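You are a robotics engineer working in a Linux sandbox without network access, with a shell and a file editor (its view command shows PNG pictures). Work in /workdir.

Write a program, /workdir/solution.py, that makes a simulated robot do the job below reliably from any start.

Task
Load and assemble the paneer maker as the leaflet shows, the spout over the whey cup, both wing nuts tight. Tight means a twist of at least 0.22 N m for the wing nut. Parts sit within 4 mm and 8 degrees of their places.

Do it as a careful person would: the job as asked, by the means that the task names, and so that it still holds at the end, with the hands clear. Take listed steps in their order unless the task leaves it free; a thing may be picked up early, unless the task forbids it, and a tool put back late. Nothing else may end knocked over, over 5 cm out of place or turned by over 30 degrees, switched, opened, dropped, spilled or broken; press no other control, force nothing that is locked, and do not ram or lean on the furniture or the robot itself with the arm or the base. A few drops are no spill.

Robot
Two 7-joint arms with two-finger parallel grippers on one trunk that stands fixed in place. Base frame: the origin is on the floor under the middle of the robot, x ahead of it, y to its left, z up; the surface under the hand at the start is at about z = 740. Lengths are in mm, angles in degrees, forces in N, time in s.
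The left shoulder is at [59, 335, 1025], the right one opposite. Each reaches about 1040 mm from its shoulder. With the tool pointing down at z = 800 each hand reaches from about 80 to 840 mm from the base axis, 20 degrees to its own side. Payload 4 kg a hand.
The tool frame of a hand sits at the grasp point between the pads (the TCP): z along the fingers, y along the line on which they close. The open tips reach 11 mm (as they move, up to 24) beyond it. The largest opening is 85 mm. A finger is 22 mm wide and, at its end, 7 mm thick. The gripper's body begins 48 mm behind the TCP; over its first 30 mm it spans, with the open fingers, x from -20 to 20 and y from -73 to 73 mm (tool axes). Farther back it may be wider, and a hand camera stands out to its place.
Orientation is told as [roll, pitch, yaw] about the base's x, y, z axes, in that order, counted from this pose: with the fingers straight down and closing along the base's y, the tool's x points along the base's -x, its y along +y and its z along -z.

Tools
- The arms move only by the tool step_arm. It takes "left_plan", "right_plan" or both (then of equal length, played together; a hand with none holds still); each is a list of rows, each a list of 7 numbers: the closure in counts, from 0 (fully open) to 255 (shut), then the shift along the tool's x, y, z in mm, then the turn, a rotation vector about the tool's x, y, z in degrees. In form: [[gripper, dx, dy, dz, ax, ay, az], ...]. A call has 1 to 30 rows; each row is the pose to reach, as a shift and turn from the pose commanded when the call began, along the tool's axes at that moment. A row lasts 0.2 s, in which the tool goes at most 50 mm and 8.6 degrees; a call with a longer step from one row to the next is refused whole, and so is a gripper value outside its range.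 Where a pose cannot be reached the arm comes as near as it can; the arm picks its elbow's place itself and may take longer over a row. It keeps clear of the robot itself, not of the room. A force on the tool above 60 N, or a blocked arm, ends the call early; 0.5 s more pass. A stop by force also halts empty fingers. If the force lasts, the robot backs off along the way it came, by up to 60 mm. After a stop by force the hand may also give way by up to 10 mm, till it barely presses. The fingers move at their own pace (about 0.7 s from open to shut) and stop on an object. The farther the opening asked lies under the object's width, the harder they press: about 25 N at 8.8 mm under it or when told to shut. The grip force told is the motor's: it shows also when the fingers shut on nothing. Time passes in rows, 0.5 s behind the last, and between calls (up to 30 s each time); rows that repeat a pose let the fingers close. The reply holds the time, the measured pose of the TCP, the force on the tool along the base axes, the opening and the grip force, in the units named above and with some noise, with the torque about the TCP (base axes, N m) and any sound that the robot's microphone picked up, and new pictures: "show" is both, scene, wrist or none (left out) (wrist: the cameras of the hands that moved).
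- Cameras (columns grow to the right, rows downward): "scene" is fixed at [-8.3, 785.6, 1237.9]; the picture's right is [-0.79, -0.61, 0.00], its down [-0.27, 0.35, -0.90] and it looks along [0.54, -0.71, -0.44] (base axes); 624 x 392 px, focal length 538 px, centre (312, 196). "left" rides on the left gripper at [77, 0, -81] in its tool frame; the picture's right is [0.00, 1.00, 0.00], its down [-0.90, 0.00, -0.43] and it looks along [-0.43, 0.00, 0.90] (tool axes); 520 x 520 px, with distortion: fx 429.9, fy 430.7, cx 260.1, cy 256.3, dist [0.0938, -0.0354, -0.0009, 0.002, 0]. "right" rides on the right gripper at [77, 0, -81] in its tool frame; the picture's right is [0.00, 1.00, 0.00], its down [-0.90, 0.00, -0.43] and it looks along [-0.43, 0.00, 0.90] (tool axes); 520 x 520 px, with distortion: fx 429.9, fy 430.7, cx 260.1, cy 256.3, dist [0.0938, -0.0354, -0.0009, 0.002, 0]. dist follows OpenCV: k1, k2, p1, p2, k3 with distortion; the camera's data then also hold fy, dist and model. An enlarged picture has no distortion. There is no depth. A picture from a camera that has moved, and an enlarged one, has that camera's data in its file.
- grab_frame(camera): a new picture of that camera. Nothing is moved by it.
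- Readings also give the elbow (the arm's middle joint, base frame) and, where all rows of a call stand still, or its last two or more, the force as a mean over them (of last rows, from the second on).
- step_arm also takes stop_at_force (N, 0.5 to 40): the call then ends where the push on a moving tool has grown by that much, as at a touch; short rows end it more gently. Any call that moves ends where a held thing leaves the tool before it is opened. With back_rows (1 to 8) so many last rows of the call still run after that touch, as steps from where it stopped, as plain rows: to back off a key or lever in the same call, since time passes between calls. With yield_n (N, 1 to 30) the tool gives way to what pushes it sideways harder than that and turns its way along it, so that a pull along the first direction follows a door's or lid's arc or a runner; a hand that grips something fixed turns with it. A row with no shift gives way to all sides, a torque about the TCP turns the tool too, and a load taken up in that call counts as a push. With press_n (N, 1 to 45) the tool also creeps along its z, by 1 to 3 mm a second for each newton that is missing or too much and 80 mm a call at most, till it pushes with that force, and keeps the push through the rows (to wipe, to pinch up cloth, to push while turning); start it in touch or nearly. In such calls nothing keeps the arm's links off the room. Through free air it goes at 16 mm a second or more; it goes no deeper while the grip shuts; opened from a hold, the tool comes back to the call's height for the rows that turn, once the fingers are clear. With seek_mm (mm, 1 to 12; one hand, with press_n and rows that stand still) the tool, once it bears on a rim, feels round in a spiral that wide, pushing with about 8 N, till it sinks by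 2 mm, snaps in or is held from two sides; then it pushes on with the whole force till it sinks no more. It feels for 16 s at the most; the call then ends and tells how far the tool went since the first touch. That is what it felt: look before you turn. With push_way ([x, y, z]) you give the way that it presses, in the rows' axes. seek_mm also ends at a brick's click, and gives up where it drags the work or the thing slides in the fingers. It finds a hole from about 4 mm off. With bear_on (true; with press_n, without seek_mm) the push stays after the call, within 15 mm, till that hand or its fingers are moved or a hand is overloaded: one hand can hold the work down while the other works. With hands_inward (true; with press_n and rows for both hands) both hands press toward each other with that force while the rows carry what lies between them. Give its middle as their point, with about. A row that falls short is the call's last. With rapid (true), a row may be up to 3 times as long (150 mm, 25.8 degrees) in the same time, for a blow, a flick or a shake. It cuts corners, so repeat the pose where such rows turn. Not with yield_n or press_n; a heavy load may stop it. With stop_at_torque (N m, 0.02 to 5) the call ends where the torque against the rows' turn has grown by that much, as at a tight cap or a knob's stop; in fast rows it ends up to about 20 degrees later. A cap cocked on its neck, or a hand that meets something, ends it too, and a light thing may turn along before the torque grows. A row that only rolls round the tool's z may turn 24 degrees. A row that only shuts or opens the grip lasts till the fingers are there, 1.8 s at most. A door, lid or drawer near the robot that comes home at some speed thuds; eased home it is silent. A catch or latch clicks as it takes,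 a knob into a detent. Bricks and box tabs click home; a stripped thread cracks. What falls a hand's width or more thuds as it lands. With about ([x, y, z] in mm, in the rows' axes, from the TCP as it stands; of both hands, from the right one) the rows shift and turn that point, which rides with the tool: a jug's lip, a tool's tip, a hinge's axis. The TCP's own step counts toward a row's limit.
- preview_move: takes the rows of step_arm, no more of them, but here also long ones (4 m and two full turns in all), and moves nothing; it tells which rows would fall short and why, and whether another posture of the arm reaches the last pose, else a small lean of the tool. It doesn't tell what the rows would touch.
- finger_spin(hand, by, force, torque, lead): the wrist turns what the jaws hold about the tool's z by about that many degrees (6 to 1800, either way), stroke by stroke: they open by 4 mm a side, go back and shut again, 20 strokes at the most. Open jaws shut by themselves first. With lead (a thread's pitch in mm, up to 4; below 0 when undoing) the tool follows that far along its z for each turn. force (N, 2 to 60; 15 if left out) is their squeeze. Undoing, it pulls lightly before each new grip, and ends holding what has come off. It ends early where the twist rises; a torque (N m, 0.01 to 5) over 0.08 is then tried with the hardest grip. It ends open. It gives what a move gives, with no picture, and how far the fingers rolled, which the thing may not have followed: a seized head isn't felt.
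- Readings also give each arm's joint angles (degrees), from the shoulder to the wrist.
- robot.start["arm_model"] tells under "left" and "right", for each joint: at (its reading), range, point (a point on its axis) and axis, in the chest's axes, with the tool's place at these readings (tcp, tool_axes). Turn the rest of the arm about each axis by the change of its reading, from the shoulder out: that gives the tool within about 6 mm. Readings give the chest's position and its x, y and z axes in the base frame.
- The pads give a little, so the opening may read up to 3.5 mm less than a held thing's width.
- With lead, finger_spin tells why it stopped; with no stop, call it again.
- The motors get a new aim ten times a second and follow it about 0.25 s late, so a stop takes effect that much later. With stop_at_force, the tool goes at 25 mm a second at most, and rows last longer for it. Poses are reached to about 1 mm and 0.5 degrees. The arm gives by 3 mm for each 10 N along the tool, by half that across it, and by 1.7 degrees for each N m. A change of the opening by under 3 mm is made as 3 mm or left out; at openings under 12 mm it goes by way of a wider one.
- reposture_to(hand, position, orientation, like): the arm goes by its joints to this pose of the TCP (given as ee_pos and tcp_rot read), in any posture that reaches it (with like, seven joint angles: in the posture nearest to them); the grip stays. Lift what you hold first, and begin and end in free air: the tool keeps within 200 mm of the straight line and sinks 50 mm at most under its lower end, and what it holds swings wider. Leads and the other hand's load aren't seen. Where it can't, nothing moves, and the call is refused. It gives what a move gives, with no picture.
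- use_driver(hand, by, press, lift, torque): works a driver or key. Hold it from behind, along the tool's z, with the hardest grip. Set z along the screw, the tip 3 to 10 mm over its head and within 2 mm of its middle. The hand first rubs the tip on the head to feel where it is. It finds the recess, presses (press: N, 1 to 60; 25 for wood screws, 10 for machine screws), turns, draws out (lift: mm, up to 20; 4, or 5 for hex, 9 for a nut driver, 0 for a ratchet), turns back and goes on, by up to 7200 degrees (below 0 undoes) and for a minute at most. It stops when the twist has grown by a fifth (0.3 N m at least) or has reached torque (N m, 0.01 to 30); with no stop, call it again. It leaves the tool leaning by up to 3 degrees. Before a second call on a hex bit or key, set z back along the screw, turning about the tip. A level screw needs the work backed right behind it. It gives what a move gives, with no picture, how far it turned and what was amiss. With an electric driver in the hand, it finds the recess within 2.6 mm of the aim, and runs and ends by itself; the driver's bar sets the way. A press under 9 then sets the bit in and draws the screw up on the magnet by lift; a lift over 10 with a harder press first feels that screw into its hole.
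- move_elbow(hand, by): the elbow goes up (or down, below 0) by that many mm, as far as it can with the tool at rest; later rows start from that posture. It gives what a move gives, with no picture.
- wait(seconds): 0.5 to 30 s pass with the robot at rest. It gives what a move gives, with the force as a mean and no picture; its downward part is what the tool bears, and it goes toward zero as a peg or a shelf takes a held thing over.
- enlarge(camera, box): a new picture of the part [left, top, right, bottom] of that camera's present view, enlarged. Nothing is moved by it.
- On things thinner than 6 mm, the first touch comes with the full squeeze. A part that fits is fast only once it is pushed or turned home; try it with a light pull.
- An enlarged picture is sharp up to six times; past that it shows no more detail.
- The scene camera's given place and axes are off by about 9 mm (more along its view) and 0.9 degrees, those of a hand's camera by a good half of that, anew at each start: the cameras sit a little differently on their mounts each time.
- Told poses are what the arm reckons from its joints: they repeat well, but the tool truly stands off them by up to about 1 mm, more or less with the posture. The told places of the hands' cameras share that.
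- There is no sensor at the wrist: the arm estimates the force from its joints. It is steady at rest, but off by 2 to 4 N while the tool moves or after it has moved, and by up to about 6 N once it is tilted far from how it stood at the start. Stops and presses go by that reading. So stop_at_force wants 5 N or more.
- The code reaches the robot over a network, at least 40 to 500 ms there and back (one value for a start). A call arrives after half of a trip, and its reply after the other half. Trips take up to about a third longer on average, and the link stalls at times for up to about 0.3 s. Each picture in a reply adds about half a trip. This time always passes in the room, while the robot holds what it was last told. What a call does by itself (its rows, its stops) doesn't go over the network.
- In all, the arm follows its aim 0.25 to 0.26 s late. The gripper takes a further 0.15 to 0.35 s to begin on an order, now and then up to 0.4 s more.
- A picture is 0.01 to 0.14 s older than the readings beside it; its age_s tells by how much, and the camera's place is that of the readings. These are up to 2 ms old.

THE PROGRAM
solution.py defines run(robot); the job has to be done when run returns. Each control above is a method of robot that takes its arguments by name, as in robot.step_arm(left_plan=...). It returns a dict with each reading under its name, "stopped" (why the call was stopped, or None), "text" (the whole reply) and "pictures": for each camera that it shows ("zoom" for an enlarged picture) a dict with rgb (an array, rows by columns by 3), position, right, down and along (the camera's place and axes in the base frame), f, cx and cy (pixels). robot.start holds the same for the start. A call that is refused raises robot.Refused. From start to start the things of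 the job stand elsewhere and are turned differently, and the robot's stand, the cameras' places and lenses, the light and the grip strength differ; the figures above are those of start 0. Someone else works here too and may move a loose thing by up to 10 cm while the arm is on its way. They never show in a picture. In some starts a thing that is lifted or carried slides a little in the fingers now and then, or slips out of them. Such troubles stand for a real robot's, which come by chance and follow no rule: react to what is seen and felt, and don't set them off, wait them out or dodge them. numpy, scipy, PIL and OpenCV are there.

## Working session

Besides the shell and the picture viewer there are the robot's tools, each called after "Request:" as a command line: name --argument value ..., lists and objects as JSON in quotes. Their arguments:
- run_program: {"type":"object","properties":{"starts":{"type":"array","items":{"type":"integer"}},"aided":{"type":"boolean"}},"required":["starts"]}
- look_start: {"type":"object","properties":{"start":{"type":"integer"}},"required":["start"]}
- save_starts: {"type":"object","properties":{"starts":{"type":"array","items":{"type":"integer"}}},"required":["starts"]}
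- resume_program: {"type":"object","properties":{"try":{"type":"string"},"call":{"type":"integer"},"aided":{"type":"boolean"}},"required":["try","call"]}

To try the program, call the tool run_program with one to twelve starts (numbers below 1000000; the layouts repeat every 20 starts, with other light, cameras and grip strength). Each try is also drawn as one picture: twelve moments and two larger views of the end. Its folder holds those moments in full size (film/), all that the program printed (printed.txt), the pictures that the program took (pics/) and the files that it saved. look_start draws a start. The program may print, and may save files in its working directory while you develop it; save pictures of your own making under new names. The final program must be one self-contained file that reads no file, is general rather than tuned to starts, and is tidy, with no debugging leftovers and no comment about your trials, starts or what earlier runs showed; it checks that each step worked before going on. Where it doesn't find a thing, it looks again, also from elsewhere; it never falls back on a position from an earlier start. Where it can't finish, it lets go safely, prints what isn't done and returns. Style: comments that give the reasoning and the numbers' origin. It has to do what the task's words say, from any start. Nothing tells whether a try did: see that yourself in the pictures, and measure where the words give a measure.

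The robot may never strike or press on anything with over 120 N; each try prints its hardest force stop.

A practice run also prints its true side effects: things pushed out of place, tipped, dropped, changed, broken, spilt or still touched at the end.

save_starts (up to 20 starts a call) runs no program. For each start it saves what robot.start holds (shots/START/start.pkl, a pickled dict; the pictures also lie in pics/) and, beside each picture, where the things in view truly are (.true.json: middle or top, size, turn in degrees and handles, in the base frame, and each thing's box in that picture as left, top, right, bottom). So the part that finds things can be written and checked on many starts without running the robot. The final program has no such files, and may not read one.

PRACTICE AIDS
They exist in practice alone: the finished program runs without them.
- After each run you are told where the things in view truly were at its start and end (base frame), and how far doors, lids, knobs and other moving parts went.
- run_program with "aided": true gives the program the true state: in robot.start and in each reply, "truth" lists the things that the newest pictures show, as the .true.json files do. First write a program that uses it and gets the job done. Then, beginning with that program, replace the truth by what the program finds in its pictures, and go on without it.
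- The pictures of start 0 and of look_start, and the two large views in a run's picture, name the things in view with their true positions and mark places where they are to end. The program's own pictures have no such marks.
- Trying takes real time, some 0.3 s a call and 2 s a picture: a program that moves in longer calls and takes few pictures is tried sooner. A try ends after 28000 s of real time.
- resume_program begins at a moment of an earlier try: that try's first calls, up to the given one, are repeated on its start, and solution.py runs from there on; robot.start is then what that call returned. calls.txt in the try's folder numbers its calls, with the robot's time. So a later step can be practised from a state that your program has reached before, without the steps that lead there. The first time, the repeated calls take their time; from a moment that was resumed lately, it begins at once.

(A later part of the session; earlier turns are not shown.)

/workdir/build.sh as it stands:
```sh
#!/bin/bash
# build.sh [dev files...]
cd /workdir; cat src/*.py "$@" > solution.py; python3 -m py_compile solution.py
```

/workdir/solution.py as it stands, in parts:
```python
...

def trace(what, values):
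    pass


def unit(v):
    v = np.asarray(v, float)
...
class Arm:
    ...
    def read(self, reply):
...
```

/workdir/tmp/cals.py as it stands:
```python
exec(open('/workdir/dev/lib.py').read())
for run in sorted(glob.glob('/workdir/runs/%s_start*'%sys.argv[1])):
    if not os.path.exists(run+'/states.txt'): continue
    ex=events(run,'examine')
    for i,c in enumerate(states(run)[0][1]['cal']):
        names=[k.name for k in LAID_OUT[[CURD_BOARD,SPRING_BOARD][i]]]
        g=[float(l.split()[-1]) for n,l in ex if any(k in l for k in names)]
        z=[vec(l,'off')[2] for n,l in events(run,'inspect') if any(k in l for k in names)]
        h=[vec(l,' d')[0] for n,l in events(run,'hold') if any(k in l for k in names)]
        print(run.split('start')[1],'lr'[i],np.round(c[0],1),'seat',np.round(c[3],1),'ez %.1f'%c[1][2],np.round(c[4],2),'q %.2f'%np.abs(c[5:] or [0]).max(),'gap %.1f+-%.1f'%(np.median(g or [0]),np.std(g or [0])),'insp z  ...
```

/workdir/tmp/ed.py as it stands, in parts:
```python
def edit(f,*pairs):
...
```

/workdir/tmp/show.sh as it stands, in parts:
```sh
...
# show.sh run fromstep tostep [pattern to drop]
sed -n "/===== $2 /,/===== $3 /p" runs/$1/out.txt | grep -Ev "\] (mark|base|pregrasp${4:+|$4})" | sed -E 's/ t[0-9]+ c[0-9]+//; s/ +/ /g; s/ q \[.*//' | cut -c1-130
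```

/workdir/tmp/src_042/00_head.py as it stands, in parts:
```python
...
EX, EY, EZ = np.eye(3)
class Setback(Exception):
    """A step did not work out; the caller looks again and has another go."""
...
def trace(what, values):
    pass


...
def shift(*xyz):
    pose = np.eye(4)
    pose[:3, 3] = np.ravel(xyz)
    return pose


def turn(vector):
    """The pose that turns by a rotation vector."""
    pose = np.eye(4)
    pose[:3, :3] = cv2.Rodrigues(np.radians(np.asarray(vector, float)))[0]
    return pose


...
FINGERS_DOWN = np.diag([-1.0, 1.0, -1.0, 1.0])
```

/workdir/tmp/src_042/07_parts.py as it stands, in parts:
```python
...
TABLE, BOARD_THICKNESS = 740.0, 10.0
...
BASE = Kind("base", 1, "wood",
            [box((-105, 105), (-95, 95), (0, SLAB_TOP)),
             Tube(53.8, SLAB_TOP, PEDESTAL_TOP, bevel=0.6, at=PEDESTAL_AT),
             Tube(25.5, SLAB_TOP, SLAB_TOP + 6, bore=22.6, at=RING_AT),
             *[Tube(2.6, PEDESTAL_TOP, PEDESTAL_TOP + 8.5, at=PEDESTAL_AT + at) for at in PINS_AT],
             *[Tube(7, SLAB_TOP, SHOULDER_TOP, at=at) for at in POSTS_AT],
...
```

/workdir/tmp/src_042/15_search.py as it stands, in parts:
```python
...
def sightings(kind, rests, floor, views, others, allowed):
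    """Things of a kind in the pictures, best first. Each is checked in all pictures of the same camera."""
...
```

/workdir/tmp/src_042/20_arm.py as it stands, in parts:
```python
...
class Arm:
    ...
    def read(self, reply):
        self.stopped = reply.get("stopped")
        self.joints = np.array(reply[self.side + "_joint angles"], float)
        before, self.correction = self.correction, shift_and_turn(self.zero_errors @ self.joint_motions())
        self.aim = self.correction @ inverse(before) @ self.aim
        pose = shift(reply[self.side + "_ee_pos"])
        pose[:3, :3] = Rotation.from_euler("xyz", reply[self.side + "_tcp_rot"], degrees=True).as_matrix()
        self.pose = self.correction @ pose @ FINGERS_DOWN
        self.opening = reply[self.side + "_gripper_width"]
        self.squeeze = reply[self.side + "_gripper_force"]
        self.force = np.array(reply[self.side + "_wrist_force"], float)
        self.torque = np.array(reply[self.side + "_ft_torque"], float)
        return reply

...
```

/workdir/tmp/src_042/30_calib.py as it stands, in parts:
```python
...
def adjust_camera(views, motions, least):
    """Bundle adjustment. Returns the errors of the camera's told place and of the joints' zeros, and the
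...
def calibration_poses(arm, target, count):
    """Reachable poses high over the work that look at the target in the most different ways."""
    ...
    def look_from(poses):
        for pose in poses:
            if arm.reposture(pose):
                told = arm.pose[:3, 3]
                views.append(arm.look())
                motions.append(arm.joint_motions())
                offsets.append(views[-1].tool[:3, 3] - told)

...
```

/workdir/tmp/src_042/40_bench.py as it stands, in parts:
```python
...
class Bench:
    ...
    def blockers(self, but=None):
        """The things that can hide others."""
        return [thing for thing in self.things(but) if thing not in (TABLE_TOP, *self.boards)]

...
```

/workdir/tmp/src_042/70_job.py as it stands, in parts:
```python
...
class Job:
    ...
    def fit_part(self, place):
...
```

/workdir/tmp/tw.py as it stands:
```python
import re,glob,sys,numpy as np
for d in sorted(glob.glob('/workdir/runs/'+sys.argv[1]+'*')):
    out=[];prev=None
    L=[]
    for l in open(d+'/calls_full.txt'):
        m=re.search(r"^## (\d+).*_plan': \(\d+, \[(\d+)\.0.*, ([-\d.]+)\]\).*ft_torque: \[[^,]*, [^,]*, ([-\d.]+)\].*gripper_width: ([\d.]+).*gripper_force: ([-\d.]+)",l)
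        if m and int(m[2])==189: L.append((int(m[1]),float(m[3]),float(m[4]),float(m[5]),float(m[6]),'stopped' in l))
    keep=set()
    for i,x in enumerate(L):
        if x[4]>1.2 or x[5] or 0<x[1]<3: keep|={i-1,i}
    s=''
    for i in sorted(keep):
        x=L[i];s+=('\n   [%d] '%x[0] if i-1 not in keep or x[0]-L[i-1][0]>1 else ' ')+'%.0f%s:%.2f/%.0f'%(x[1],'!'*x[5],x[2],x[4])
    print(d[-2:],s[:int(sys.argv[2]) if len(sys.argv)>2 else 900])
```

```bash
cd /workdir && cat > tmp/e5.py <<'EOF'
import sys
sys.path.insert(0,'/workdir/tmp'); from ed import edit
edit('70_job',('        def under_eye(places, view):','            trace("fixture"'),'''        def plausible(places):
            """A board lies beside the base, some 300 mm off. A table's corner with the floor beyond looks much like one."""
            return kind is BASE or np.abs(np.linalg.norm((places - self.bench.base.middle)[..., :2], axis=-1) - 310) < 130

        def under_eye(places, view):
            away = np.array([np.linalg.norm(places - other.eye, axis=1) for other in views])
            return (away[views.index(view)] < away.min(0) + 12) & plausible(places)

        for aside in (50, -50, 90, None):
            found = [thing for thing in sightings(kind, kind.rests, TABLE, views, self.bench.blockers(), under_eye)
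                     if plausible(thing.middle)]
''',
'ATTEMPTS = 12\n','ATTEMPTS, SEARCHES = 20, 3      # for one part; a search goes over the whole table\n',
'''        self.drags = collections.Counter()      # by the place that the part was meant for
''','''        self.drags = self.searches = 0      # that the present part has taken
''',
'''            bench.searched = []
            raise Setback(f"no {kind''','''            bench.searched = []
            self.searches += 1
            raise Setback(f"no {kind''',
'self.drags[place] < 4','self.drags < 4','self.drags[place] += 1','self.drags += 1',
'''    def fit_part(self, place):
''','''    def fit_part(self, place):
        self.drags = self.searches = 0
''',
'''            if place in self.bench.fitted:
                return
''','''            if place in self.bench.fitted:
                return
            if self.searches == SEARCHES:
                break
''')
edit('30_calib',('    # Two looks across the table show','    cast = colour_cast'),'''    for aside in (0, 90, -90):
        # Two looks across the table show roughly where the leaflet stands.
        look_from(shift(520, arm.sign * (y + aside), 1120) @ turn(-arm.sign * y / 10 * EZ) @ turn(-25 * EY)
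                  @ FINGERS_DOWN @ turn(-arm.sign * 30 * EZ) for y in (190, 90))
        with contextlib.suppress(Setback):
            look_from(calibration_poses(arm, np.median(adjust_camera(views, motions, 2)[2], 0), 6)[::-1])
            error, zero_errors, points = adjust_camera(views, motions, 3)
            break
    else:
        raise Setback("the leaflet is nowhere to be seen")
''')
EOF
python3 tmp/e5.py; cat src/05_shapes.py; python3 tmp/cals.py 042; python3 tmp/tw.py 042
```

```text
# ---------------------------------------------------------------- solids
# A solid tells its edges as seen from an eye, which lines of sight it blocks, how far points
# are from it, and points on its skin.

GRAZE = 0.35      # a line of sight may cut this deep into a solid and still count as free
FAR = 25.0        # gaps wider than this are of no concern


class Tube:
    """A cylinder along z, hollow if it has a bore, with bevelled rims."""

    def __init__(self, radius, low, high, bore=0.0, bevel=0.0, bore_bevel=0.0, at=(0, 0)):
        self.radius, self.low, self.high, self.bore = radius, low, high, bore
        self.at = np.array([*at, 0.0])
        self.slack = GRAZE + max(bevel, bore_bevel) / 2
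        self.side = (low + bevel, high - bevel)
        rims = []     # radius, height, and the slopes (0: outward, 90: upward) of the faces that meet there
        for z, up in ((high, 1), (low, -1)):
            rims += ([(radius - bevel, z, 90 * up, 45 * up), (radius, z - up * bevel, 45 * up, 0)]
                     if bevel else [(radius, z, 90 * up, 0)])
            if bore:
                rims += ([(bore + bore_bevel, z, 90 * up, 135 * up), (bore, z - up * bore_bevel, 135 * up, 180)]
                         if bore_bevel else [(bore, z, 90 * up, 180)])
        self.rims = np.array(rims, float)

    def edges(self, eye, step, outline_only):
        eye = eye - self.at
        out = level(np.linspace(0, 360, max(10, int(6.3 * self.radius / step)), endpoint=False))
        r, z, *slopes = self.rims.T[:, :, None, None]
        points = r * out + z * EZ
        one, other = (((np.cos(s) * out + np.sin(s) * EZ) * (eye - points)).sum(-1) > 0 for s in np.radians(slopes))
        facing = one ^ other if outline_only else one | other
        points, ways = points[facing], np.broadcast_to(np.cross(EZ, out), points.shape)[facing]
        if length(eye[:2]) > 1.5 * self.radius:       # the two outlines of the side
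            aside = np.degrees(np.arccos(self.radius / length(eye[:2])))
            heights = np.arange(self.side[0] + step / 2, self.side[1], step * length(eye) / length(eye[:2]))
            sides = (self.radius * level(heading(eye) + np.array([[aside], [-aside]]))
                     + heights[:, None] * EZ).reshape(-1, 3)
            points, ways = np.vstack([points, sides]), np.vstack([ways, np.tile(EZ, (len(sides), 1))])
        return points + self.at, ways

    def blocks(self, points, eye):
        start, ray = points - self.at, eye - points + 1e-9
        ends = (np.array([[self.low + self.slack], [self.high - self.slack]]) - start[:, 2]) / ray[:, 2]
        a, b = (ray[:, :2] ** 2).sum(1), (start[:, :2] * ray[:, :2]).sum(1)
        c = (start[:, :2] ** 2).sum(1)
        half = np.sqrt(np.maximum(b * b - a * (c - (self.radius - self.slack) ** 2), 0))
        enter = np.maximum(np.maximum(ends.min(0), (-b - half) / a), 0)
        leave = np.minimum(np.minimum(ends.max(0), (-b + half) / a), 1)
        widest = np.maximum(*[a * t * t + 2 * b * t + c for t in (enter, leave)])
        return (enter < leave) & (widest > (self.bore + self.slack) ** 2 * bool(self.bore))

    def distance(self, points):
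        r = np.hypot(points[..., 0] - self.at[0], points[..., 1] - self.at[1])
        out = np.maximum(r - self.radius, self.bore - r) if self.bore else r - self.radius
        up = np.maximum(self.low - points[..., 2], points[..., 2] - self.high)
        return np.where((out > 0) & (up > 0), np.hypot(out, up), np.maximum(out, up))

    def skin(self):
        step = max(4.0, self.radius / 4)
        rings = [(self.radius, z) for z in spaced(self.low, self.high, step)]
        rings += [(r, z) for r in spaced(self.bore, self.radius, 2 * step)[:-1] for z in (self.low, self.high)]
        return np.vstack([r * level(np.linspace(0, 360, max(8, int(6.3 * r / step)), endpoint=False)) + z * EZ
                          for r, z in rings]) + self.at


def spaced(a, b, step):
    """Evenly spaced values or points from a to b, at most a step apart."""
    return np.linspace(a, b, int(np.ceil(length(np.subtract(b, a)) / step)) + 1)


class Prism:
    """A convex outline (anticlockwise) drawn out along z, then put at a pose."""

    def __init__(self, outline, low, high, pose=np.eye(4)):
        count = len(outline)
        below, above = (carry(pose, np.column_stack([outline, np.full(count, z)])) for z in (low, high))
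        self.corners = np.vstack([below, above])
        up = pose[:3, 2]
        self.normals = np.vstack([unit(np.cross(np.roll(below, -1, 0) - below, up)), -up, up])
        self.limits = (self.normals * np.vstack([below, below[0], above[0]])).sum(1)
        self.lines = []      # the two ends of each edge, and the two faces that meet there
        for i in range(count):
            j = (i + 1) % count
            self.lines += [(below[i], below[j], i, count), (above[i], above[j], i, count + 1),
                           (below[j], above[j], i, j)]
        self.samples = {}

    def edges(self, eye, step, outline_only):
        if step not in self.samples:
            rows = []
            for a, b, *faces in self.lines:
                marks = spaced(a, b, step)
                rows += [(*point, *unit(b - a), *faces) for point in (marks[1:] + marks[:-1]) / 2]
            self.samples[step] = np.array(rows)
        rows = self.samples[step]
        one, other = (self.normals @ eye > self.limits)[rows[:, 6:].astype(int)].T
        rows = rows[one ^ other if outline_only else one | other]
        return rows[:, :3], rows[:, 3:6]

    def blocks(self, points, eye):
        rate = (eye - points) @ self.normals.T + 1e-9
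        crossing = (self.limits - GRAZE - points @ self.normals.T) / rate
        return np.where(rate < 0, crossing, 0).max(1) < np.where(rate > 0, crossing, 1).min(1)

    def distance(self, points):
        return (points @ self.normals.T - self.limits).max(-1)

    def skin(self):
        step = max(2.0, np.ptp(self.corners, axis=0).max() / 16)
        return np.vstack([spaced(a, b, step) for a, b, *_ in self.lines])


def box(x, y, z, pose=np.eye(4)):
    (x0, x1), (y0, y1) = sorted(x), sorted(y)
    return Prism([(x0, y0), (x1, y0), (x1, y1), (x0, y1)], *sorted(z), pose)


class Shape:
    """A rigid thing made of solids."""

    def __init__(self, *solids, outline_only=False):
        self.solids, self.outline_only = solids, outline_only

    def skin(self):
        return np.vstack([solid.skin() for solid in self.solids])

    def middle(self):
        return (self.skin.min(0) + self.skin.max(0)) / 2

    def half_size(self):
        return self.skin.max(0) - self.middle

    def radius(self):
        return np.linalg.norm(self.skin - self.middle, axis=1).max()

    def step(self):
        """The spacing of edge points: 1 mm on a washer, 6 mm on the base."""
        return self.radius ** 0.75 / 7

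    def edges(self, eye):
        """Points on the edges that the eye sees, and the edges' directions."""
        away = eye - self.middle       # to save time, eyes within a few degrees see the same edges
        return self.edges_from(*np.round(unit(away) * 16).tolist(), round(4 * np.log(length(away))))

    @functools.lru_cache(5000)
    def edges_from(self, x, y, z, far):
        eye = self.middle + unit([x, y, z]) * np.exp(far / 4)
        points, ways = map(np.vstack, zip(*[solid.edges(eye, self.step, self.outline_only) for solid in self.solids]))
        free = ~self.blocks(points, eye)
        return points[free].astype(np.float32), ways[free].astype(np.float32)

    def blocks(self, points, eye):
        return np.any([solid.blocks(points, eye) for solid in self.solids], 0)

    def distance(self, points):
        return np.min([solid.distance(points) for solid in self.solids], 0)

    def nearest(self, points):
        points = points[(np.abs(points - self.middle) < self.half_size + FAR).all(1)]
        return self.distance(points).min() if len(points) else FAR


class Thing:
    """A shape at a pose. The score tells how well pictures bear it out, from 0 to 1."""

    def __init__(self, shape, pose, score=0.0):
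        self.shape, self.pose, self.score = shape, pose, score

    @property
    def middle(self):
        return carry(self.pose, self.shape.middle)

    @property
    def skin(self):
        return carry(self.pose, self.shape.skin)

    def distance(self, points):
        return self.shape.distance(carry(inverse(self.pose), points))

    def blocks(self, points, eye):
        back = inverse(self.pose)
        return self.shape.blocks(carry(back, points), carry(back, eye))

    def gap(self, others):
        """The least distance to other things; below zero where they stick in each other."""
        least, middle = FAR, self.middle
        for other in others:
            if length(middle - other.middle) < self.shape.radius + other.shape.radius + FAR:
                relative = inverse(other.pose) @ self.pose
                least = min(least, other.shape.nearest(carry(relative, self.shape.skin)),
                            self.shape.nearest(carry(inverse(relative), other.shape.skin)))
        return least


# ---------------------------------------------------------------- the hand's shape (tool frame)

# The told place of a hand's camera (axes: right, down, along).
MOUNT = shift(77, 0, -81) @ turn(-25.5 * EY) @ turn(90 * EZ)

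# The pieces of a finger: half their width, and their outline as (out from the pad's face, back from the tip).
PAD = 11, [(0, 0), (7.2, 0), (7.2, 38), (0, 38)]
BRACKET = 7.5, [(0, 4), (11.5, 5), (13.5, 9), (13.5, 38), (0, 38)]
KNUCKLE = 19.5, [(2, 36), (16, 36), (35, 42), (35, 70), (2, 70)]


def tip_reach(opening):
    """How far the tips stand beyond the TCP: the fingers swing on 57 mm links."""
    return np.sqrt(57.15 ** 2 - (opening / 2 - 5.5) ** 2) - 32.85


def finger_pair(piece, opening, sweep=0.0):
    half_width, outline = piece
    pose = shift(0, opening / 2, tip_reach(opening)) @ turn(90 * EZ) @ turn(-90 * EX)
    return [Prism([(out + sweep * (out > 0), back) for out, back in outline], -half_width, half_width,
                  turn(side * EZ) @ pose) for side in (0, 180)]


@functools.cache
def fingers(opening, sweep=0.0):
    """The fingers, with the room that each sweeps in opening further."""
    return Shape(*finger_pair(PAD, opening, sweep), *finger_pair(BRACKET, opening, sweep))


@functools.cache
def hand_body(opening):
    return Shape(*finger_pair(KNUCKLE, opening),
                 box((-20, 20), (-74, 74), (-100, -46)),        # palm
                 Tube(40, -140, -80), Tube(48, -360, -135),     # housing, wrist
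                 box((-16, 16), (-16, 16), (-28, 3), MOUNT),    # camera
                 box((30, 75), (-10, 10), (-125, -90)),         # its holder
                 box((30, 88), (-47, 47), (-170, -135)),        # the block behind it
                 box((-59, -30), (-19, 19), (-120, -70)))       # the box on the other side
134 l [0.6 0.6 0.5] seat [-0.   0.4 -0.4] ez -3.9 [ 0.01 -0.06] q 0.15 gap -0.2+-1.4 insp z 0.7 hold x -0.1
134 r [ 1.2  0.2 -0.8] seat [ 0.   0.3 -0.2] ez 9.5 [-0.02 -0.06] q 0.05 gap -0.1+-0.3 insp z 0.3 hold x -0.1
175 l [0.3 0.2 0.5] seat [ 0.   0.3 -0.2] ez 0.7 [ 0.01 -0.09] q 0.04 gap -0.2+-0.4 insp z 0.3 hold x -0.4
175 r [ 0.6 -0.2 -0.4] seat [ 0.  -1.8  0. ] ez 6.0 [ 0.05 -0.15] q 0.03 gap -0.4+-0.4 insp z 0.2 hold x -0.3
203 l [-0.1  0.4  0.3] seat [ 0.   0.4 -0.7] ez 8.9 [-0.04  0.07] q 0.06 gap -0.2+-2.2 insp z -0.1 hold x 0.1
203 r [ 0.5  0.7 -0.5] seat [-0.1  0.2 -0.2] ez -3.6 [0.02 0.01] q 0.06 gap -0.8+-0.5 insp z -0.2 hold x 0.1
205 l [0.5 0.1 0.9] seat [ 0.   0.2 -0. ] ez 3.5 [-0.03  0.07] q 0.09 gap -0.5+-0.3 insp z -0.2 hold x -0.3
205 r [ 1.  -0.6 -0.8] seat [-0.1  0.3 -0.5] ez -0.2 [-0.01  0.03] q 0.04 gap 0.0+-1.8 insp z 0.6 hold x 0.0
207 l [-0.6  0.5  0.7] seat [ 0.1  0.2 -0.2] ez -6.9 [-0.01  0.08] q 0.09 gap -0.2+-0.6 insp z 0.3 hold x -0.0
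207 r [ 0.   1.2 -1. ] seat [0.  0.3 1. ] ez -13.2 [-0.06  0.09] q 0.06 gap -0.4+-0.6 insp z 0.3 hold x -0.1
216 l [-0.3  0.5  0.9] seat [-0.1  0.2  0.1] ez -4.1 [-0.    0.04] q 0.08 gap -1.1+-0.8 insp z -0.3 hold x -0.4
216 r [ 0.7  0.7 -0.8] seat [-0.1  0.1 -0.4] ez 6.3 [ 0.05 -0.02] q 0.05 gap -0.7+-0.5 insp z -0.2 hold x 0.2
217 l [0.4 0.1 0.6] seat [ 0.1  0.3 -0.2] ez 1.4 [-0.01 -0.  ] q 0.06 gap -0.4+-0.4 insp z -0.1 hold x 0.1
217 r [ 0.8 -0.3 -0.5] seat [-0.1  0.4 -0.3] ez 8.0 [ 0.03 -0.01] q 0.03 gap 0.1+-0.4 insp z 0.6 hold x -0.3
218 l [ 0.4 -0.2  0.6] seat [-0.   0.2 -0.3] ez -5.8 [0.04 0.02] q 0.03 gap -0.1+-0.5 insp z 0.3 hold x 0.3
218 r [ 0.3 -0.8 -0.8] seat [-0.1  0.2 -0.2] ez -4.5 [0.   0.03] q 0.03 gap 0.0+-0.4 insp z 0.5 hold x 0.0
219 l [0.2 0.6 0.8] seat [-0.1  0.2 -0.2] ez -2.5 [ 0.03 -0.01] q 0.05 gap -0.1+-2.1 insp z 0.5 hold x -0.5
219 r [ 1.   0.6 -0.7] seat [-0.   0.2 -0.3] ez 0.7 [ 0.03 -0.03] q 0.03 gap -0.2+-0.4 insp z 0.7 hold x -0.3
34 
   [629] 0:0.10/0 218:0.10/1
   [650] 0:0.04/0 219:0.04/1
   [683] 28:0.07/0 28:0.13/2
   [696] 28:-0.01/1 28!:0.20/7 2:0.36/7 2:0.36/7 2:0.36/8 2:0.41/8 2:0.46/8 2:0.40/9 2:0.48/10
   [723] 0:0.12/0 85:0.11/1
   [809] 28:0.09/1 28:0.16/1
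   [826] 28:0.12/1 28:0.01/2 28!:0.28/4 2:0.30/5 2:-0.03/0 2:-0.01/0 2:0.17/0 2:0.10/0 2:0.08/0 2:0.04/1 2:0.63/20 2!:0.00/0 2:0.02/0 2:0.08/0 2:0.10/0 2:0.01/1 2:0.21/3 2:0.30/5 2:0.64/18
75 
   [604] 0:0.15/0 174:0.26/2
   [696] 28:0.28/0 28:0.12/1
   [711] 28:0.06/1 28!:0.34/0 2:0.31/0 2:0.24/0 2:0.26/0 2:0.32/2 2:0.16/0 2:0.21/0 2:0.12/0 2:0.14/0 2:0.09/0 2:0.12/1 2:0.25/3 2:0.49/14 2:0.06/0 2:-0.01/0 2:0.11/0 2:0.18/2 2:0.12/1 2:0.23/1 2:0.20/1 2:0.37/3 2:0.84/24
   [773] 0:0.14/0 220:0.13/1
   [852] 28:0.15/0 28:0.20/2 28:0.00/0 28!:0.55/16 2:0.13/0 2:0.10/0 2:0.07/0 2:0.03/0 2:0.04/1 2:0.12/4 2:0.47/14 2:0.67/19
03 
   [652] 28:-0.02/1 28:-0.02/1
   [663] 28:0.18/1 28:0.10/1 28:0.18/2 28:0.58/18 2!:0.03/0 2:0.08/3 2:0.24/3 2:0.29/6 2:0.47/12
   [690] 0:-0.07/0 173:0.03/1
   [711] 0:-0.01/0 219:0.16/1
   [791] 28:0.06/0 28!:0.01/0 2:0.13/2 2:0.13/0 2:0.05/1 2:-0.04/0 2:0.60/21 2!:0.05/1 2:0.11/2 2:-0.01/0 2:0.04/2 2:0.69/24
05 
   [864] 0:-0.31/0 219!:-0.22/1
   [872] 28:-0.13/0 28!:0.58/26 2!:-0.15/1 2:-0.11/0 2:-0.11/0 2:0.03/2 2:0.70/25
   [978] 28:0.01/1 28:0.01/1
   [992] 28:0.07/1 28:0.25/8 2:0.31/9 2:0.35/9 2:0.38/9 2:0.40/10 2:0.45/9 2:0.38/10 2:0.46/10
07 
   [688] 0:-0.20/0 220:-0.09/2
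   [762] 28:0.14/1 28:-0.09/1 28:0.01/1
   [776] 28:-0.14/1 28!:-0.22/0 2:-0.15/0 2:-0.18/0 2:-0.22/0 2:-0.04/0 2:-0.22/2 2:-0.20/0 2:0.04/1 2:0.05/0 28!:0.32/14 2!:-0.11/3 2:0.05/4 2:0.46/15
   [882] 28:-0.16/1 28:0.02/2
   [907] 28:-0.09/0 28:-0.25/1 28!:-0.01/3 2:0.27/13 2:-0.11/0 2:-0.22/0 2:-0.09/0 2:-0.18/0 2:-0.24/1 2:0.05/2 2:-0.14/0 2:-0.01/2 2:-0.06/2 2:0.11/4 2:0.28/13
12 
16 
   [649] 0:-0.05/0 219:0.05/1
   [692] 28:0.10/0 28:0.11/1
   [721] 28:0.06/1 28:0.09/1
   [738] 28:-0.06/0 28!:0.53/14 2:0.44/15
   [811] 28:0.01/1 28:0.04/2
   [824] 28:0.01/1 28:-0.02/1
   [855] 28:0.05/0 28:0.06/1
   [880] 28:0.16/1 28:0.20/6 2:0.31/6 2:0.36/5 2:0.36/6 2:0.37/5 2:0.38/6 2:0.50/6 2:0.46/6 2:0.49/7 2:0.46/7 2:0.56/8 2:0.58/8 2:0.56/8 2:0.51/8
17 
   [678] 28:0.05/1 23:0.10/2
   [687] 28:0.06/1 28:0.09/1
   [715] 28:-0.01/0 28:0.10/3 2:0.31/3 2:0.18/3 2:0.21/3 2:0.23/3 2:0.30/4 2:0.34/4 2:0.45/11 2!:0.02/1 2!:0.07/3 2:0.03/0 2:-0.01/0 2:0.07/0 2:-0.10/2 2:0.13/3 2:0.65/20 2:0.05/0 2:0.13/1 2:0.17/3 2:0.61/20
   [789] 0:-0.04/0 219:0.03/2
   [827] 28:0.17/1 28:-0.01/1
   [843] 28:0.15/0 28:0.14/2
   [854] 28:0.07/0 28:0.18/2 2:0.18/1 2:0.11/1 2:-0.04/1 2:0.03/1 2:0.12/0 2:0.16/1 2:0.27/1 2:0.24/0
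   [866] 28:-0.04/1 28:0.21/2 2:0.23/2 2:0.27/2 2:0.21/2 2:0.10/3 2:0.13/2 2:0.17/3 2:0.11/4 2:0.27/4 2:0.37/3 2:0.23/4 2:0.23/4 2!:0.13/0 2:0.27/3 2:0.38/5 2:0.54/18 2:0.07/0 2:0.08/0 2:0.01/0 2:-0.05/0 2:0.01/0 2:0.13/1 2:0.14/4 2:0.28/5 2:0.35/7 2:0.67/20
18 
   [759] 28:0.09/1 28:-0.13/1
   [770] 28:-0.26/0 28!:-0.12/0 2:-0.03/1 2:-0.06/1 2:-0.07/1 2:-0.03/1 2:0.08/1 2:0.10/2 2:0.04/1 2:0.05/2 2:0.14/2 2:0.16/2 2:0.04/2 2:0.20/2 2:0.14/2 2:0.18/2 2:0.11/2 2:0.06/6 2:-0.15/0 2:-0.06/0 2:0.00/0 2:-0.04/0 2:-0.07/0 2:-0.11/0 2:-0.01/0 2:0.02/0 28!:0.57/12 2!:0.06/0 2:-0.02/0 2:0.08/1 2:0.67/20
   [854] 0:0.02/0 219:-0.04/1
   [899] 28:0.04/1 28:0.09/2
   [903] 28:0.09/0 23:-0.03/1
   [915] 28:0.07/1 28:0.17/3 2:0.18/4 2:-0.05/0 2:0.13/0 2:-0.01/1 2:0.01/3 2:-0.10/0 2:-0.02/2 2:0.17/13 2:0.47/13 2!:0.07/1 2:0.08/0 2:0.07/0 2:0.04/1 2:0.66/20
19 
   [653] 28:0.07/0 28:0.08/1 28!:0.28/6 2:0.46/7 2:0.54/7 2:0.50/7 2:0.50/7 2:0.44/8 2:0.48/9 2:0.52/8 2:0.56/9
   [760] 28:0.30/0 28:0.17/1 28:0.34/1
   [778] 28:0.34/1 28:0.50/3 2:0.55/4 2:0.56/4 2:0.66/4 2:0.65/4 2:0.78/5 2:0.79/6 2:0.70/5 2:0.65/6 2:0.56/6 2:0.72/20 2:0.09/0 2:0.06/0 2:0.10/0 2:0.19/0 2:0.77/25
```

```bash
cd /workdir && cat tmp/tw.py | head -20; grep "\] nut" runs/042_start216/out.txt | sed -E 's/ t[0-9]+ c[0-9]+//' | tail -14; awk '$2>=858 && $2<=879' runs/042_start216/calls_full.txt | grep -v enlarge | sed -E "s/^## //; s/step_arm \{'[a-z]+_plan': \(([0-9]+), \[([0-9]+).0, .*, ([-0-9.]+)\]\)[^}]*\}/r\1 g\2 \3/; s/\| (mean force|joint angles|stops so far)[^|]*//g; s/wrist_force/F/; s/ft_torque/T/; s/gripper_width/w/; s/gripper_force/g/; s/[,:]//g; s/ \| / /g; s/ee_pos|tcp_rot//g" | cut -c1-150; echo;  awk '$2>=805 && $2<=824' runs/042_start134/calls_full.txt | grep -v enlarge | sed -E "s/^## //; s/step_arm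 \{'[a-z]+_plan': \(([0-9]+), \[([0-9]+).0, .*, ([-0-9.]+)\]\)[^}]*\}/r\1 g\2 \3/; s/\| (mean force|joint angles|stops so far)[^|]*//g; s/wrist_force/F/; s/ft_torque/T/; s/gripper_width/w/; s/gripper_force/g/; s/[,:]//g; s/ \| / /g; s/ee_pos|tcp_rot//g" | cut -c1-200
```

```text
import re,glob,sys,numpy as np
for d in sorted(glob.glob('/workdir/runs/'+sys.argv[1]+'*')):
    out=[];prev=None
    L=[]
    for l in open(d+'/calls_full.txt'):
        m=re.search(r"^## (\d+).*_plan': \(\d+, \[(\d+)\.0.*, ([-\d.]+)\]\).*ft_torque: \[[^,]*, [^,]*, ([-\d.]+)\].*gripper_width: ([\d.]+).*gripper_force: ([-\d.]+)",l)
        if m and int(m[2])==189: L.append((int(m[1]),float(m[3]),float(m[4]),float(m[5]),float(m[6]),'stopped' in l))
    keep=set()
    for i,x in enumerate(L):
        if x[4]>1.2 or x[5] or 0<x[1]<3: keep|={i-1,i}
    s=''
    for i in sorted(keep):
        x=L[i];s+=('\n   [%d] '%x[0] if i-1 not in keep or x[0]-L[i-1][0]>1 else ' ')+'%.0f%s:%.2f/%.0f'%(x[1],'!'*x[5],x[2],x[4])
    print(d[-2:],s[:int(sys.argv[2]) if len(sys.argv)>2 else 900])
[756] nut s=0.57 [640.76  12.56 201.4 ] h 7 [ 14.  -70.7]
[763] nut s=0.60 [641.15  12.47 200.94] h 46 [ 12.5 -70.4]
[770] nut s=0.61 [641.14  12.43 200.5 ] h 46 [ 11.5 -70.8]
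[777] nut s=0.63 [641.09  12.57 200.31] h 45 [ 13.3 -69.9]
[784] nut s=0.61 [641.22  12.58 199.82] h 45 [ 12.2 -70.7]
[791] nut s=0.61 [641.31  12.59 199.43] h 46 [ 11.3 -70.6]
[798] nut s=0.57 [641.04  12.66 197.92] h 46 [ 10.9 -71. ]
[805] nut s=0.62 [641.05  12.62 197.49] h 46 [ 12.4 -70.4]
[819] nut s=0.56 [641.06  12.58 196.43] h 46 [ 11.4 -70.4]
[833] nut s=0.55 [641.08  12.68 197.01] h 45 [ 10.9 -71.1]
[847] nut s=0.51 [640.93  12.66 195.56] h 46 [ 13.3 -69.8]
[861] nut s=0.54 [640.84  12.27 194.7 ] h 46 [ 11.9 -70.3]
[875] nut s=0.51 [640.56  12.42 194.04] h 46 [ 11.1 -70.5]
[897] nut s=0.56 [640.81  12.41 193.76] h 163 [ 10.6 -70.3]
858 r6 g189 22.551 => t 1701.3  [640.6 12.2 970.3]  [0.1 -0.2 7.1] F [0.3 0.2 0.6] T [-0.12 0.12 0.02] w 22.4 g 0.8 
859 r1 g105 0.0 => t 1702.8  [640.6 12.2 970.3]  [0.1 -0.2 7.1] F [0.4 0.0 0.9] T [-0.12 0.11 0.01] w 50.4 g 0.0 
860 r19 g105 -217.936 => t 1707.3  [640.9 12.9 970.3]  [0.3 0.0 -134.9] F [1.8 -0.6 -0.7] T [-0.1 0.31 -0.02] w 50.4 g 0.1 
862 r1 g105 0.025 => t 1708.6  [640.6 12.4 969.5]  [0.3 0.0 -135.0] F [1.3 -0.1 0.0] T [-0.18 0.23 0.07] w 50.4 g 0.1 
863 r1 g105 -0.972 => t 1709.5  [640.8 12.3 969.4]  [-0.1 0.3 -134.0] F [0.6 -0.5 0.3] T [-0.07 0.32 0.08] w 50.4 g 0.1 
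864 r1 g189 0.0 => t 1711.0  [640.9 12.3 969.7]  [-0.1 0.3 -134.0] F [0.7 -0.5 0.2] T [-0.07 0.26 0.07] w 22.4 g 0.0 
865 r7 g189 28.0 => t 1713.1  [640.6 12.7 969.3]  [-0.3 -0.1 -161.9] F [0.7 -0.8 1.4] T [-0.07 0.12 0.05] w 22.4 g 0.0 
866 r7 g189 28.0 => t 1715.2  [640.6 12.4 969.5]  [0.0 -0.1 169.8] F [0.2 -0.4 0.4] T [-0.06 0.12 0.0] w 22.9 g 0.9 
867 r7 g189 28.0 => t 1717.3  [640.6 12.4 969.4]  [-0.2 -0.2 142.0] F [0.4 0.2 0.6] T [-0.2 0.06 0.14] w 22.4 g 1.2 
868 r7 g189 28.0 => t 1719.4  [640.5 12.5 969.3]  [-0.2 0.1 114.1] F [0.9 -0.2 1.0] T [-0.18 0.09 0.11] w 22.9 g 1.2 
869 r7 g189 28.0 => t 1721.5  [640.7 12.5 969.2]  [0.1 0.0 86.0] F [0.3 -1.1 0.3] T [0.01 0.22 0.11] w 22.9 g 1.2 
870 r7 g189 28.0 => t 1723.7  [640.6 12.5 969.2]  [-0.1 -0.2 57.8] F [0.5 0.9 -0.1] T [-0.32 0.16 0.13] w 22.9 g 1.0 
871 r7 g189 28.0 => t 1725.8  [640.7 12.5 969.2]  [0.0 -0.1 29.9] F [0.2 -0.1 0.8] T [-0.01 0.16 0.07] w 22.9 g 0.7 
872 r6 g189 22.899 => t 1727.7  [640.7 12.5 969.1]  [0.0 -0.3 7.3] F [0.9 -1.7 0.8] T [0.09 0.19 0.15] w 22.9 g 0.2 
873 r1 g105 0.0 => t 1729.2  [640.7 12.5 969.1]  [0.0 -0.2 6.8] F [1.1 -1.6 0.6] T [0.12 0.21 0.09] w 50.4 g 0.0 
874 r19 g105 -217.987 => t 1733.8  [640.5 12.6 968.5]  [0.0 -0.1 -135.0] F [0.4 0.3 0.4] T [-0.15 0.09 0.05] w 50.4 g 0.1 
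876 r1 g105 -0.015 => t 1735.1  [641.0 12.7 969.1]  [0.0 0.0 -135.0] F [0.5 0.5 0.4] T [-0.17 0.13 0.03] w 50.4 g 0.0 
877 r1 g105 -1.086 => t 1736.0  [641.1 12.3 969.1]  [0.1 0.0 -134.0] F [0.7 0.2 0.4] T [-0.23 0.16 0.2] w 50.4 g 0.1 
878 r1 g189 0.0 => t 1737.3  [640.8 12.1 969.1]  [0.1 0.0 -134.0] F [0.7 0.3 0.3] T [-0.25 0.15 0.19] w 22.4 g 0.1 
879 r7 g189 28.0 => t 1739.4  [640.6 12.8 969.0]  [-0.1 0.0 -161.8] F [0.0 -0.6 0.8] T [-0.05 -0.14 0.04] w 22.4 g 0.2 

805 r1 g105 0.039 => t 1526.3  [632.8 -46.8 969.1]  [0.1 -0.1 -75.0] F [-0.9 0.0 0.9] T [0.04 0.01 0.15] w 50.3 g 0.1 
806 r1 g105 -0.971 => t 1527.2  [632.2 -46.8 968.3]  [-0.3 -0.2 -74.1] F [-1.5 1.2 -1.2] T [-0.18 -0.17 0.16] w 50.3 g 0.0 
807 r1 g189 0.0 => t 1528.6  [633.1 -46.7 969.2]  [-0.3 -0.2 -74.2] F [-1.3 1.7 -2.1] T [-0.26 -0.23 0.18] w 22.4 g 0.1 
808 r7 g189 28.0 => t 1530.6  [632.6 -46.2 969.1]  [-0.4 -0.2 -101.9] F [-1.2 2.5 -0.3] T [-0.31 -0.22 0.17] w 22.4 g 0.1 
809 r7 g189 28.0 => t 1532.7  [632.5 -46.9 969.0]  [-0.2 -0.4 -130.1] F [-1.2 1.2 1.8] T [0.07 -0.09 0.09] w 22.8 g 0.6 
810 r7 g189 28.0 => t 1535.5  [632.5 -47.0 968.9]  [0.0 -0.4 -157.9] F [-4.6 3.1 0.0] T [-0.02 -0.46 0.16] w 22.8 g 1.3 
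811 r7 g189 28.0 => t 1537.5  [633.3 -47.9 968.8]  [-0.1 -0.4 173.8] F [-2.9 2.4 -0.3] T [-0.13 0.01 0.17] w 22.8 g 0.2 
812 r7 g189 28.0 => t 1539.5  [633.5 -47.8 968.8]  [0.1 0.0 146.1] F [-0.9 2.3 -0.1] T [0.16 -0.01 0.06] w 22.8 g 0.6 
813 r7 g189 28.0 => t 1541.6  [633.8 -48.6 968.9]  [0.1 -0.1 118.1] F [-0.6 2.2 0.4] T [-0.09 -0.19 0.09] w 22.8 g 0.7 
814 r7 g189 28.0 => t 1544.4  [633.3 -47.5 969.1]  [0.4 -0.1 90.2] F [-0.8 0.0 0.1] T [-0.14 -0.16 0.16] w 22.8 g 1.0 
815 r6 g189 23.183 => t 1546.2  [632.5 -47.2 968.9]  [0.3 -0.1 66.8] F [-1.1 0.6 0.3] T [-0.07 -0.14 0.27] w 22.8 g 0.9 
816 r1 g105 0.0 => t 1547.5  [632.5 -47.2 968.9]  [0.3 -0.1 66.8] F [-1.1 1.0 0.1] T [-0.08 -0.14 0.23] w 49.6 g 0.1 
817 r19 g105 -218.18 => t 1551.9  [633.1 -46.4 968.5]  [-0.1 -0.1 -75.1] F [-2.3 3.4 -1.8] T [-0.43 -0.3 0.03] w 49.6 g 0.0 
819 r1 g105 -0.033 => t 1553.1  [633.1 -46.5 968.6]  [-0.1 -0.1 -75.2] F [-1.7 3.6 -1.9] T [-0.49 -0.15 0.07] w 49.6 g 0.1 
820 r1 g105 -1.654 => t 1553.9  [633.2 -46.7 968.6]  [-0.1 -0.1 -73.3] F [-1.6 1.7 -1.2] T [-0.21 -0.2 0.13] w 49.6 g 0.1 
821 r1 g189 0.0 => t 1555.2  [633.2 -46.6 968.6]  [-0.1 -0.1 -73.3] F [-1.6 1.7 -1.0] T [-0.21 -0.17 0.12] w 21.6 g 0.1 
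822 r7 g189 28.0 => t 1557.2  [633.1 -46.5 968.4]  [-0.2 -0.1 -101.4] F [-2.7 1.1 0.2] T [-0.06 -0.32 0.03] w 21.6 g 0.0 
823 r7 g189 28.0 => t 1559.7  [632.7 -46.8 968.2]  [-0.5 -0.4 -129.3] F [-3.8 -0.3 0.7] T [0.01 -0.09 0.18] w 21.9 g 1.2 
824 r7 g189 28.0 => t 1561.7  [632.4 -46.6 968.4]  [-0.3 -0.3 -157.3] F [-2.2 2.8 0.1] T [-0.24 -0.11 0.08] w 21.9 g 0.9 
```

```bash
cd /workdir && cat > tmp/tc.sh <<'EOF'
#!/bin/bash
awk -v a=$2 -v b=$3 '$2>=a && $2<=b' runs/$1/calls_full.txt | grep -v enlarge | sed -E "s/^## //; s/step_arm \{'[a-z]+_plan': \(([0-9]+), \[([0-9]+).0, .*, ([-0-9.]+)\]\)[^}]*\} => t: [0-9.]+/\3/; s/\| (mean force|joint angles|stops so far)[^|]*//g; s/wrist_force/F/; s/ft_torque/T/; s/gripper_width/w/; s/gripper_force/g/; s/[,:]//g; s/ \| / /g; s/ee_pos|tcp_rot//g; s/ +/ /g" | cut -c1-125
EOF
chmod +x tmp/tc.sh; tmp/tc.sh 042_start216 880 896; echo; tmp/tc.sh 042_start134 826 848; grep "\] nut" runs/042_start134/out.txt | tail -2
```

```text
880 28.0 [640.8 12.6 968.7] [-0.3 0.1 170.1] F [0.6 0.0 -0.2] T [-0.12 0.08 0.16] w 22.9 g 1.1 
881 28.0 [641.1 12.6 968.7] [0.1 -0.2 142.4] F [0.3 -0.2 1.8] T [-0.21 -0.06 0.2] w 20.9 g 5.8 
882 1.5 [641.1 12.5 968.7] [0.1 -0.2 141.3] F [0.7 -0.7 1.2] T [-0.05 0.11 0.31] w 20.9 g 5.5 
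883 1.5 [641.1 12.5 968.7] [0.1 -0.2 139.7] F [1.0 -0.6 0.1] T [-0.13 0.19 0.36] w 20.9 g 5.3 
884 1.5 [641.1 12.5 968.7] [0.1 -0.1 138.2] F [1.4 -0.2 0.0] T [-0.17 0.22 0.36] w 21.1 g 5.8 
885 1.5 [641.1 12.5 968.7] [0.1 -0.1 136.9] F [1.0 -0.5 0.2] T [-0.03 0.19 0.37] w 21.1 g 5.4 
886 1.5 [641.1 12.5 968.7] [0.1 -0.1 135.4] F [1.0 -0.4 -0.1] T [-0.09 0.19 0.38] w 21.1 g 6.0 
887 1.5 [641.1 12.5 968.7] [0.1 -0.2 134.0] F [0.8 0.0 -0.2] T [-0.15 0.18 0.5] w 21.1 g 6.3 
888 1.5 [641.1 12.5 968.7] [0.1 -0.2 132.4] F [0.2 0.1 -0.1] T [-0.18 0.09 0.46] w 21.1 g 6.4 
889 1.5 [641.1 12.5 968.7] [0.1 -0.2 131.1] F [0.4 0.5 1.1] T [-0.29 0.15 0.49] w 21.6 g 6.7 
890 1.5 [641.3 12.6 968.7] [0.1 -0.1 129.6] F [0.1 0.5 0.4] T [-0.41 0.15 0.46] w 21.6 g 6.9 
891 1.5 [641.3 12.5 968.7] [0.2 -0.1 128.1] F [0.4 0.6 -0.1] T [-0.37 0.07 0.56] w 21.6 g 8.0 
892 1.5 [641.3 12.5 968.7] [0.2 -0.1 126.7] F [0.8 -0.4 1.4] T [-0.18 0.03 0.58] w 21.6 g 8.0 
893 1.5 [641.3 12.5 968.7] [0.2 -0.1 124.9] F [0.4 -0.4 1.1] T [-0.14 -0.02 0.56] w 22.0 g 8.1 
894 1.5 [641.3 12.5 968.7] [0.2 -0.1 123.8] F [0.4 -0.2 0.2] T [-0.16 0.14 0.51] w 22.0 g 8.3 
895 0.0 [641.3 12.5 968.7] [0.2 -0.1 122.7] F [0.4 0.4 0.5] T [-0.2 0.04 0.14] w 50.4 g 0.1 
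896 -101.722 [640.8 12.2 969.1] [-0.1 0.0 -135.5] F [0.3 -0.2 -0.3] T [-0.11 0.05 0.07] w 49.9 g 0.1 

826 28.0 [632.4 -46.6 968.7] [0.0 -0.2 146.9] F [-3.6 5.5 -1.9] T [-0.53 -0.18 0.12] w 21.9 g 1.0 
827 28.0 [632.4 -46.6 968.5] [-0.1 0.0 118.7] F [-2.0 2.1 -0.3] T [-0.09 -0.27 0.01] w 22.4 g 1.5 
828 28.0 [632.4 -46.6 968.6] [0.3 0.0 99.8] F [-2.3 1.8 2.0] T [-0.23 -0.26 0.28] w 23.1 g 3.7 stopped in row 6 (right hand) 
829 1.5 [632.5 -46.6 968.6] [0.3 0.0 98.6] F [-1.9 1.8 1.0] T [-0.21 -0.15 0.3] w 23.6 g 4.6 
830 1.5 [632.4 -46.6 968.7] [0.3 0.0 97.0] F [-1.3 2.0 0.7] T [-0.24 -0.19 -0.03] w 25.2 g 0.1 
831 1.5 [632.2 -46.2 968.7] [0.3 -0.1 95.2] F [0.5 1.7 0.3] T [-0.12 0.09 -0.01] w 22.4 g 0.0 
832 1.5 [632.2 -46.2 968.7] [0.3 -0.1 93.7] F [-0.6 1.0 0.4] T [-0.02 -0.07 0.17] w 22.4 g 0.0 
833 1.5 [632.1 -46.2 968.7] [0.3 -0.1 92.2] F [-0.7 0.8 0.7] T [-0.09 0.04 0.1] w 22.4 g 0.0 
834 1.5 [632.2 -46.3 968.7] [0.3 -0.1 90.8] F [-1.2 1.4 0.4] T [-0.14 -0.11 0.08] w 22.4 g 0.0 
835 1.5 [632.2 -46.4 968.7] [0.3 -0.1 89.3] F [-0.6 2.9 -0.9] T [-0.3 0.02 0.04] w 23.1 g 1.4 
836 1.5 [632.2 -46.3 968.8] [0.3 -0.1 88.7] F [-2.4 3.0 0.0] T [-0.28 -0.13 0.63] w 18.9 g 20.4 
837 1.5 [632.8 -47.6 968.8] [0.3 0.0 86.1] F [-0.6 2.2 1.1] T [-0.18 -0.01 0.0] w 23.6 g 0.0 stopped in row 1 (right hand) th
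838 1.5 [632.7 -47.6 968.8] [0.3 0.0 84.7] F [-0.1 1.0 1.0] T [0.03 0.04 0.02] w 23.6 g 0.0 
839 1.5 [632.7 -47.5 968.8] [0.3 -0.1 83.0] F [-0.5 0.9 1.4] T [0.02 0.02 0.08] w 23.6 g 0.0 
840 1.5 [633.3 -48.3 969.3] [0.3 -0.1 81.7] F [-1.3 1.5 -0.5] T [-0.1 -0.1 0.1] w 24.5 g 0.0 
841 1.5 [633.1 -47.9 968.8] [0.2 0.0 80.2] F [0.0 1.0 1.3] T [-0.13 -0.12 0.01] w 21.6 g 1.2 
842 1.5 [632.6 -47.4 968.7] [0.3 0.0 78.9] F [-0.8 0.7 1.9] T [-0.09 -0.06 0.21] w 22.4 g 2.8 
843 1.5 [632.5 -47.3 968.7] [0.3 0.0 77.6] F [-0.6 0.9 1.3] T [-0.26 -0.03 0.3] w 23.1 g 4.9 
844 1.5 [632.4 -47.1 968.7] [0.3 0.0 76.6] F [-0.8 1.5 1.6] T [-0.24 0.1 0.64] w 23.1 g 17.7 
845 0.0 [632.6 -47.4 968.8] [0.3 0.0 75.6] F [-1.7 1.1 0.7] T [-0.15 -0.04 0.08] w 50.3 g 0.1 
846 -209.078 [632.3 -47.5 968.3] [-0.4 0.0 -74.9] F [-2.1 4.4 0.0] T [-0.47 -0.32 -0.01] w 50.3 g 0.1 
848 0.0 [632.5 -47.1 988.6] [-0.4 0.0 -75.1] F [-0.3 2.3 -1.3] T [-0.16 0.0 0.07] w 50.3 g 0.1 
[818 t1552 c108] nut s=0.56 [633.24 -47.2  195.08] h 107 [-14.3  73.8]
[847 t1594 c108] nut s=0.50 [632.88 -47.22 194.87] h 118 [-15.5  73.7]
```

```bash
cd /workdir && grep -oh "heard: [a-z, ]*" runs/04*/calls_full.txt runs/03*/calls_full.txt | sort | uniq -c | sort -rn | head; cat > final.sh <<'EOF'
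#!/bin/bash
cd /workdir; python3 - <<'PY'
import glob,re
s=''.join(open(f).read() for f in sorted(glob.glob('src/*.py')))
s=s.replace('def trace(what, values):\n    pass\n\n\n','')
s=re.sub(r'^ *trace\(.*\)\n','',s,flags=re.M)
s=re.sub(r'\n+(# -{60})',r'\n\n\n\1',s)
assert 'trace' not in s
open('solution.py','w').write(s.rstrip()+'\n')
PY
python3 -m py_compile solution.py; wc solution.py; awk 'length>125' solution.py | wc -l
EOF
chmod +x final.sh; ./final.sh; ./build.sh dev/rec.py dev/tr.py
```

```text
     13 heard: thud 
      2 heard: thud, thud
      1 heard: thud
  2196  14300 114340 solution.py
11
```

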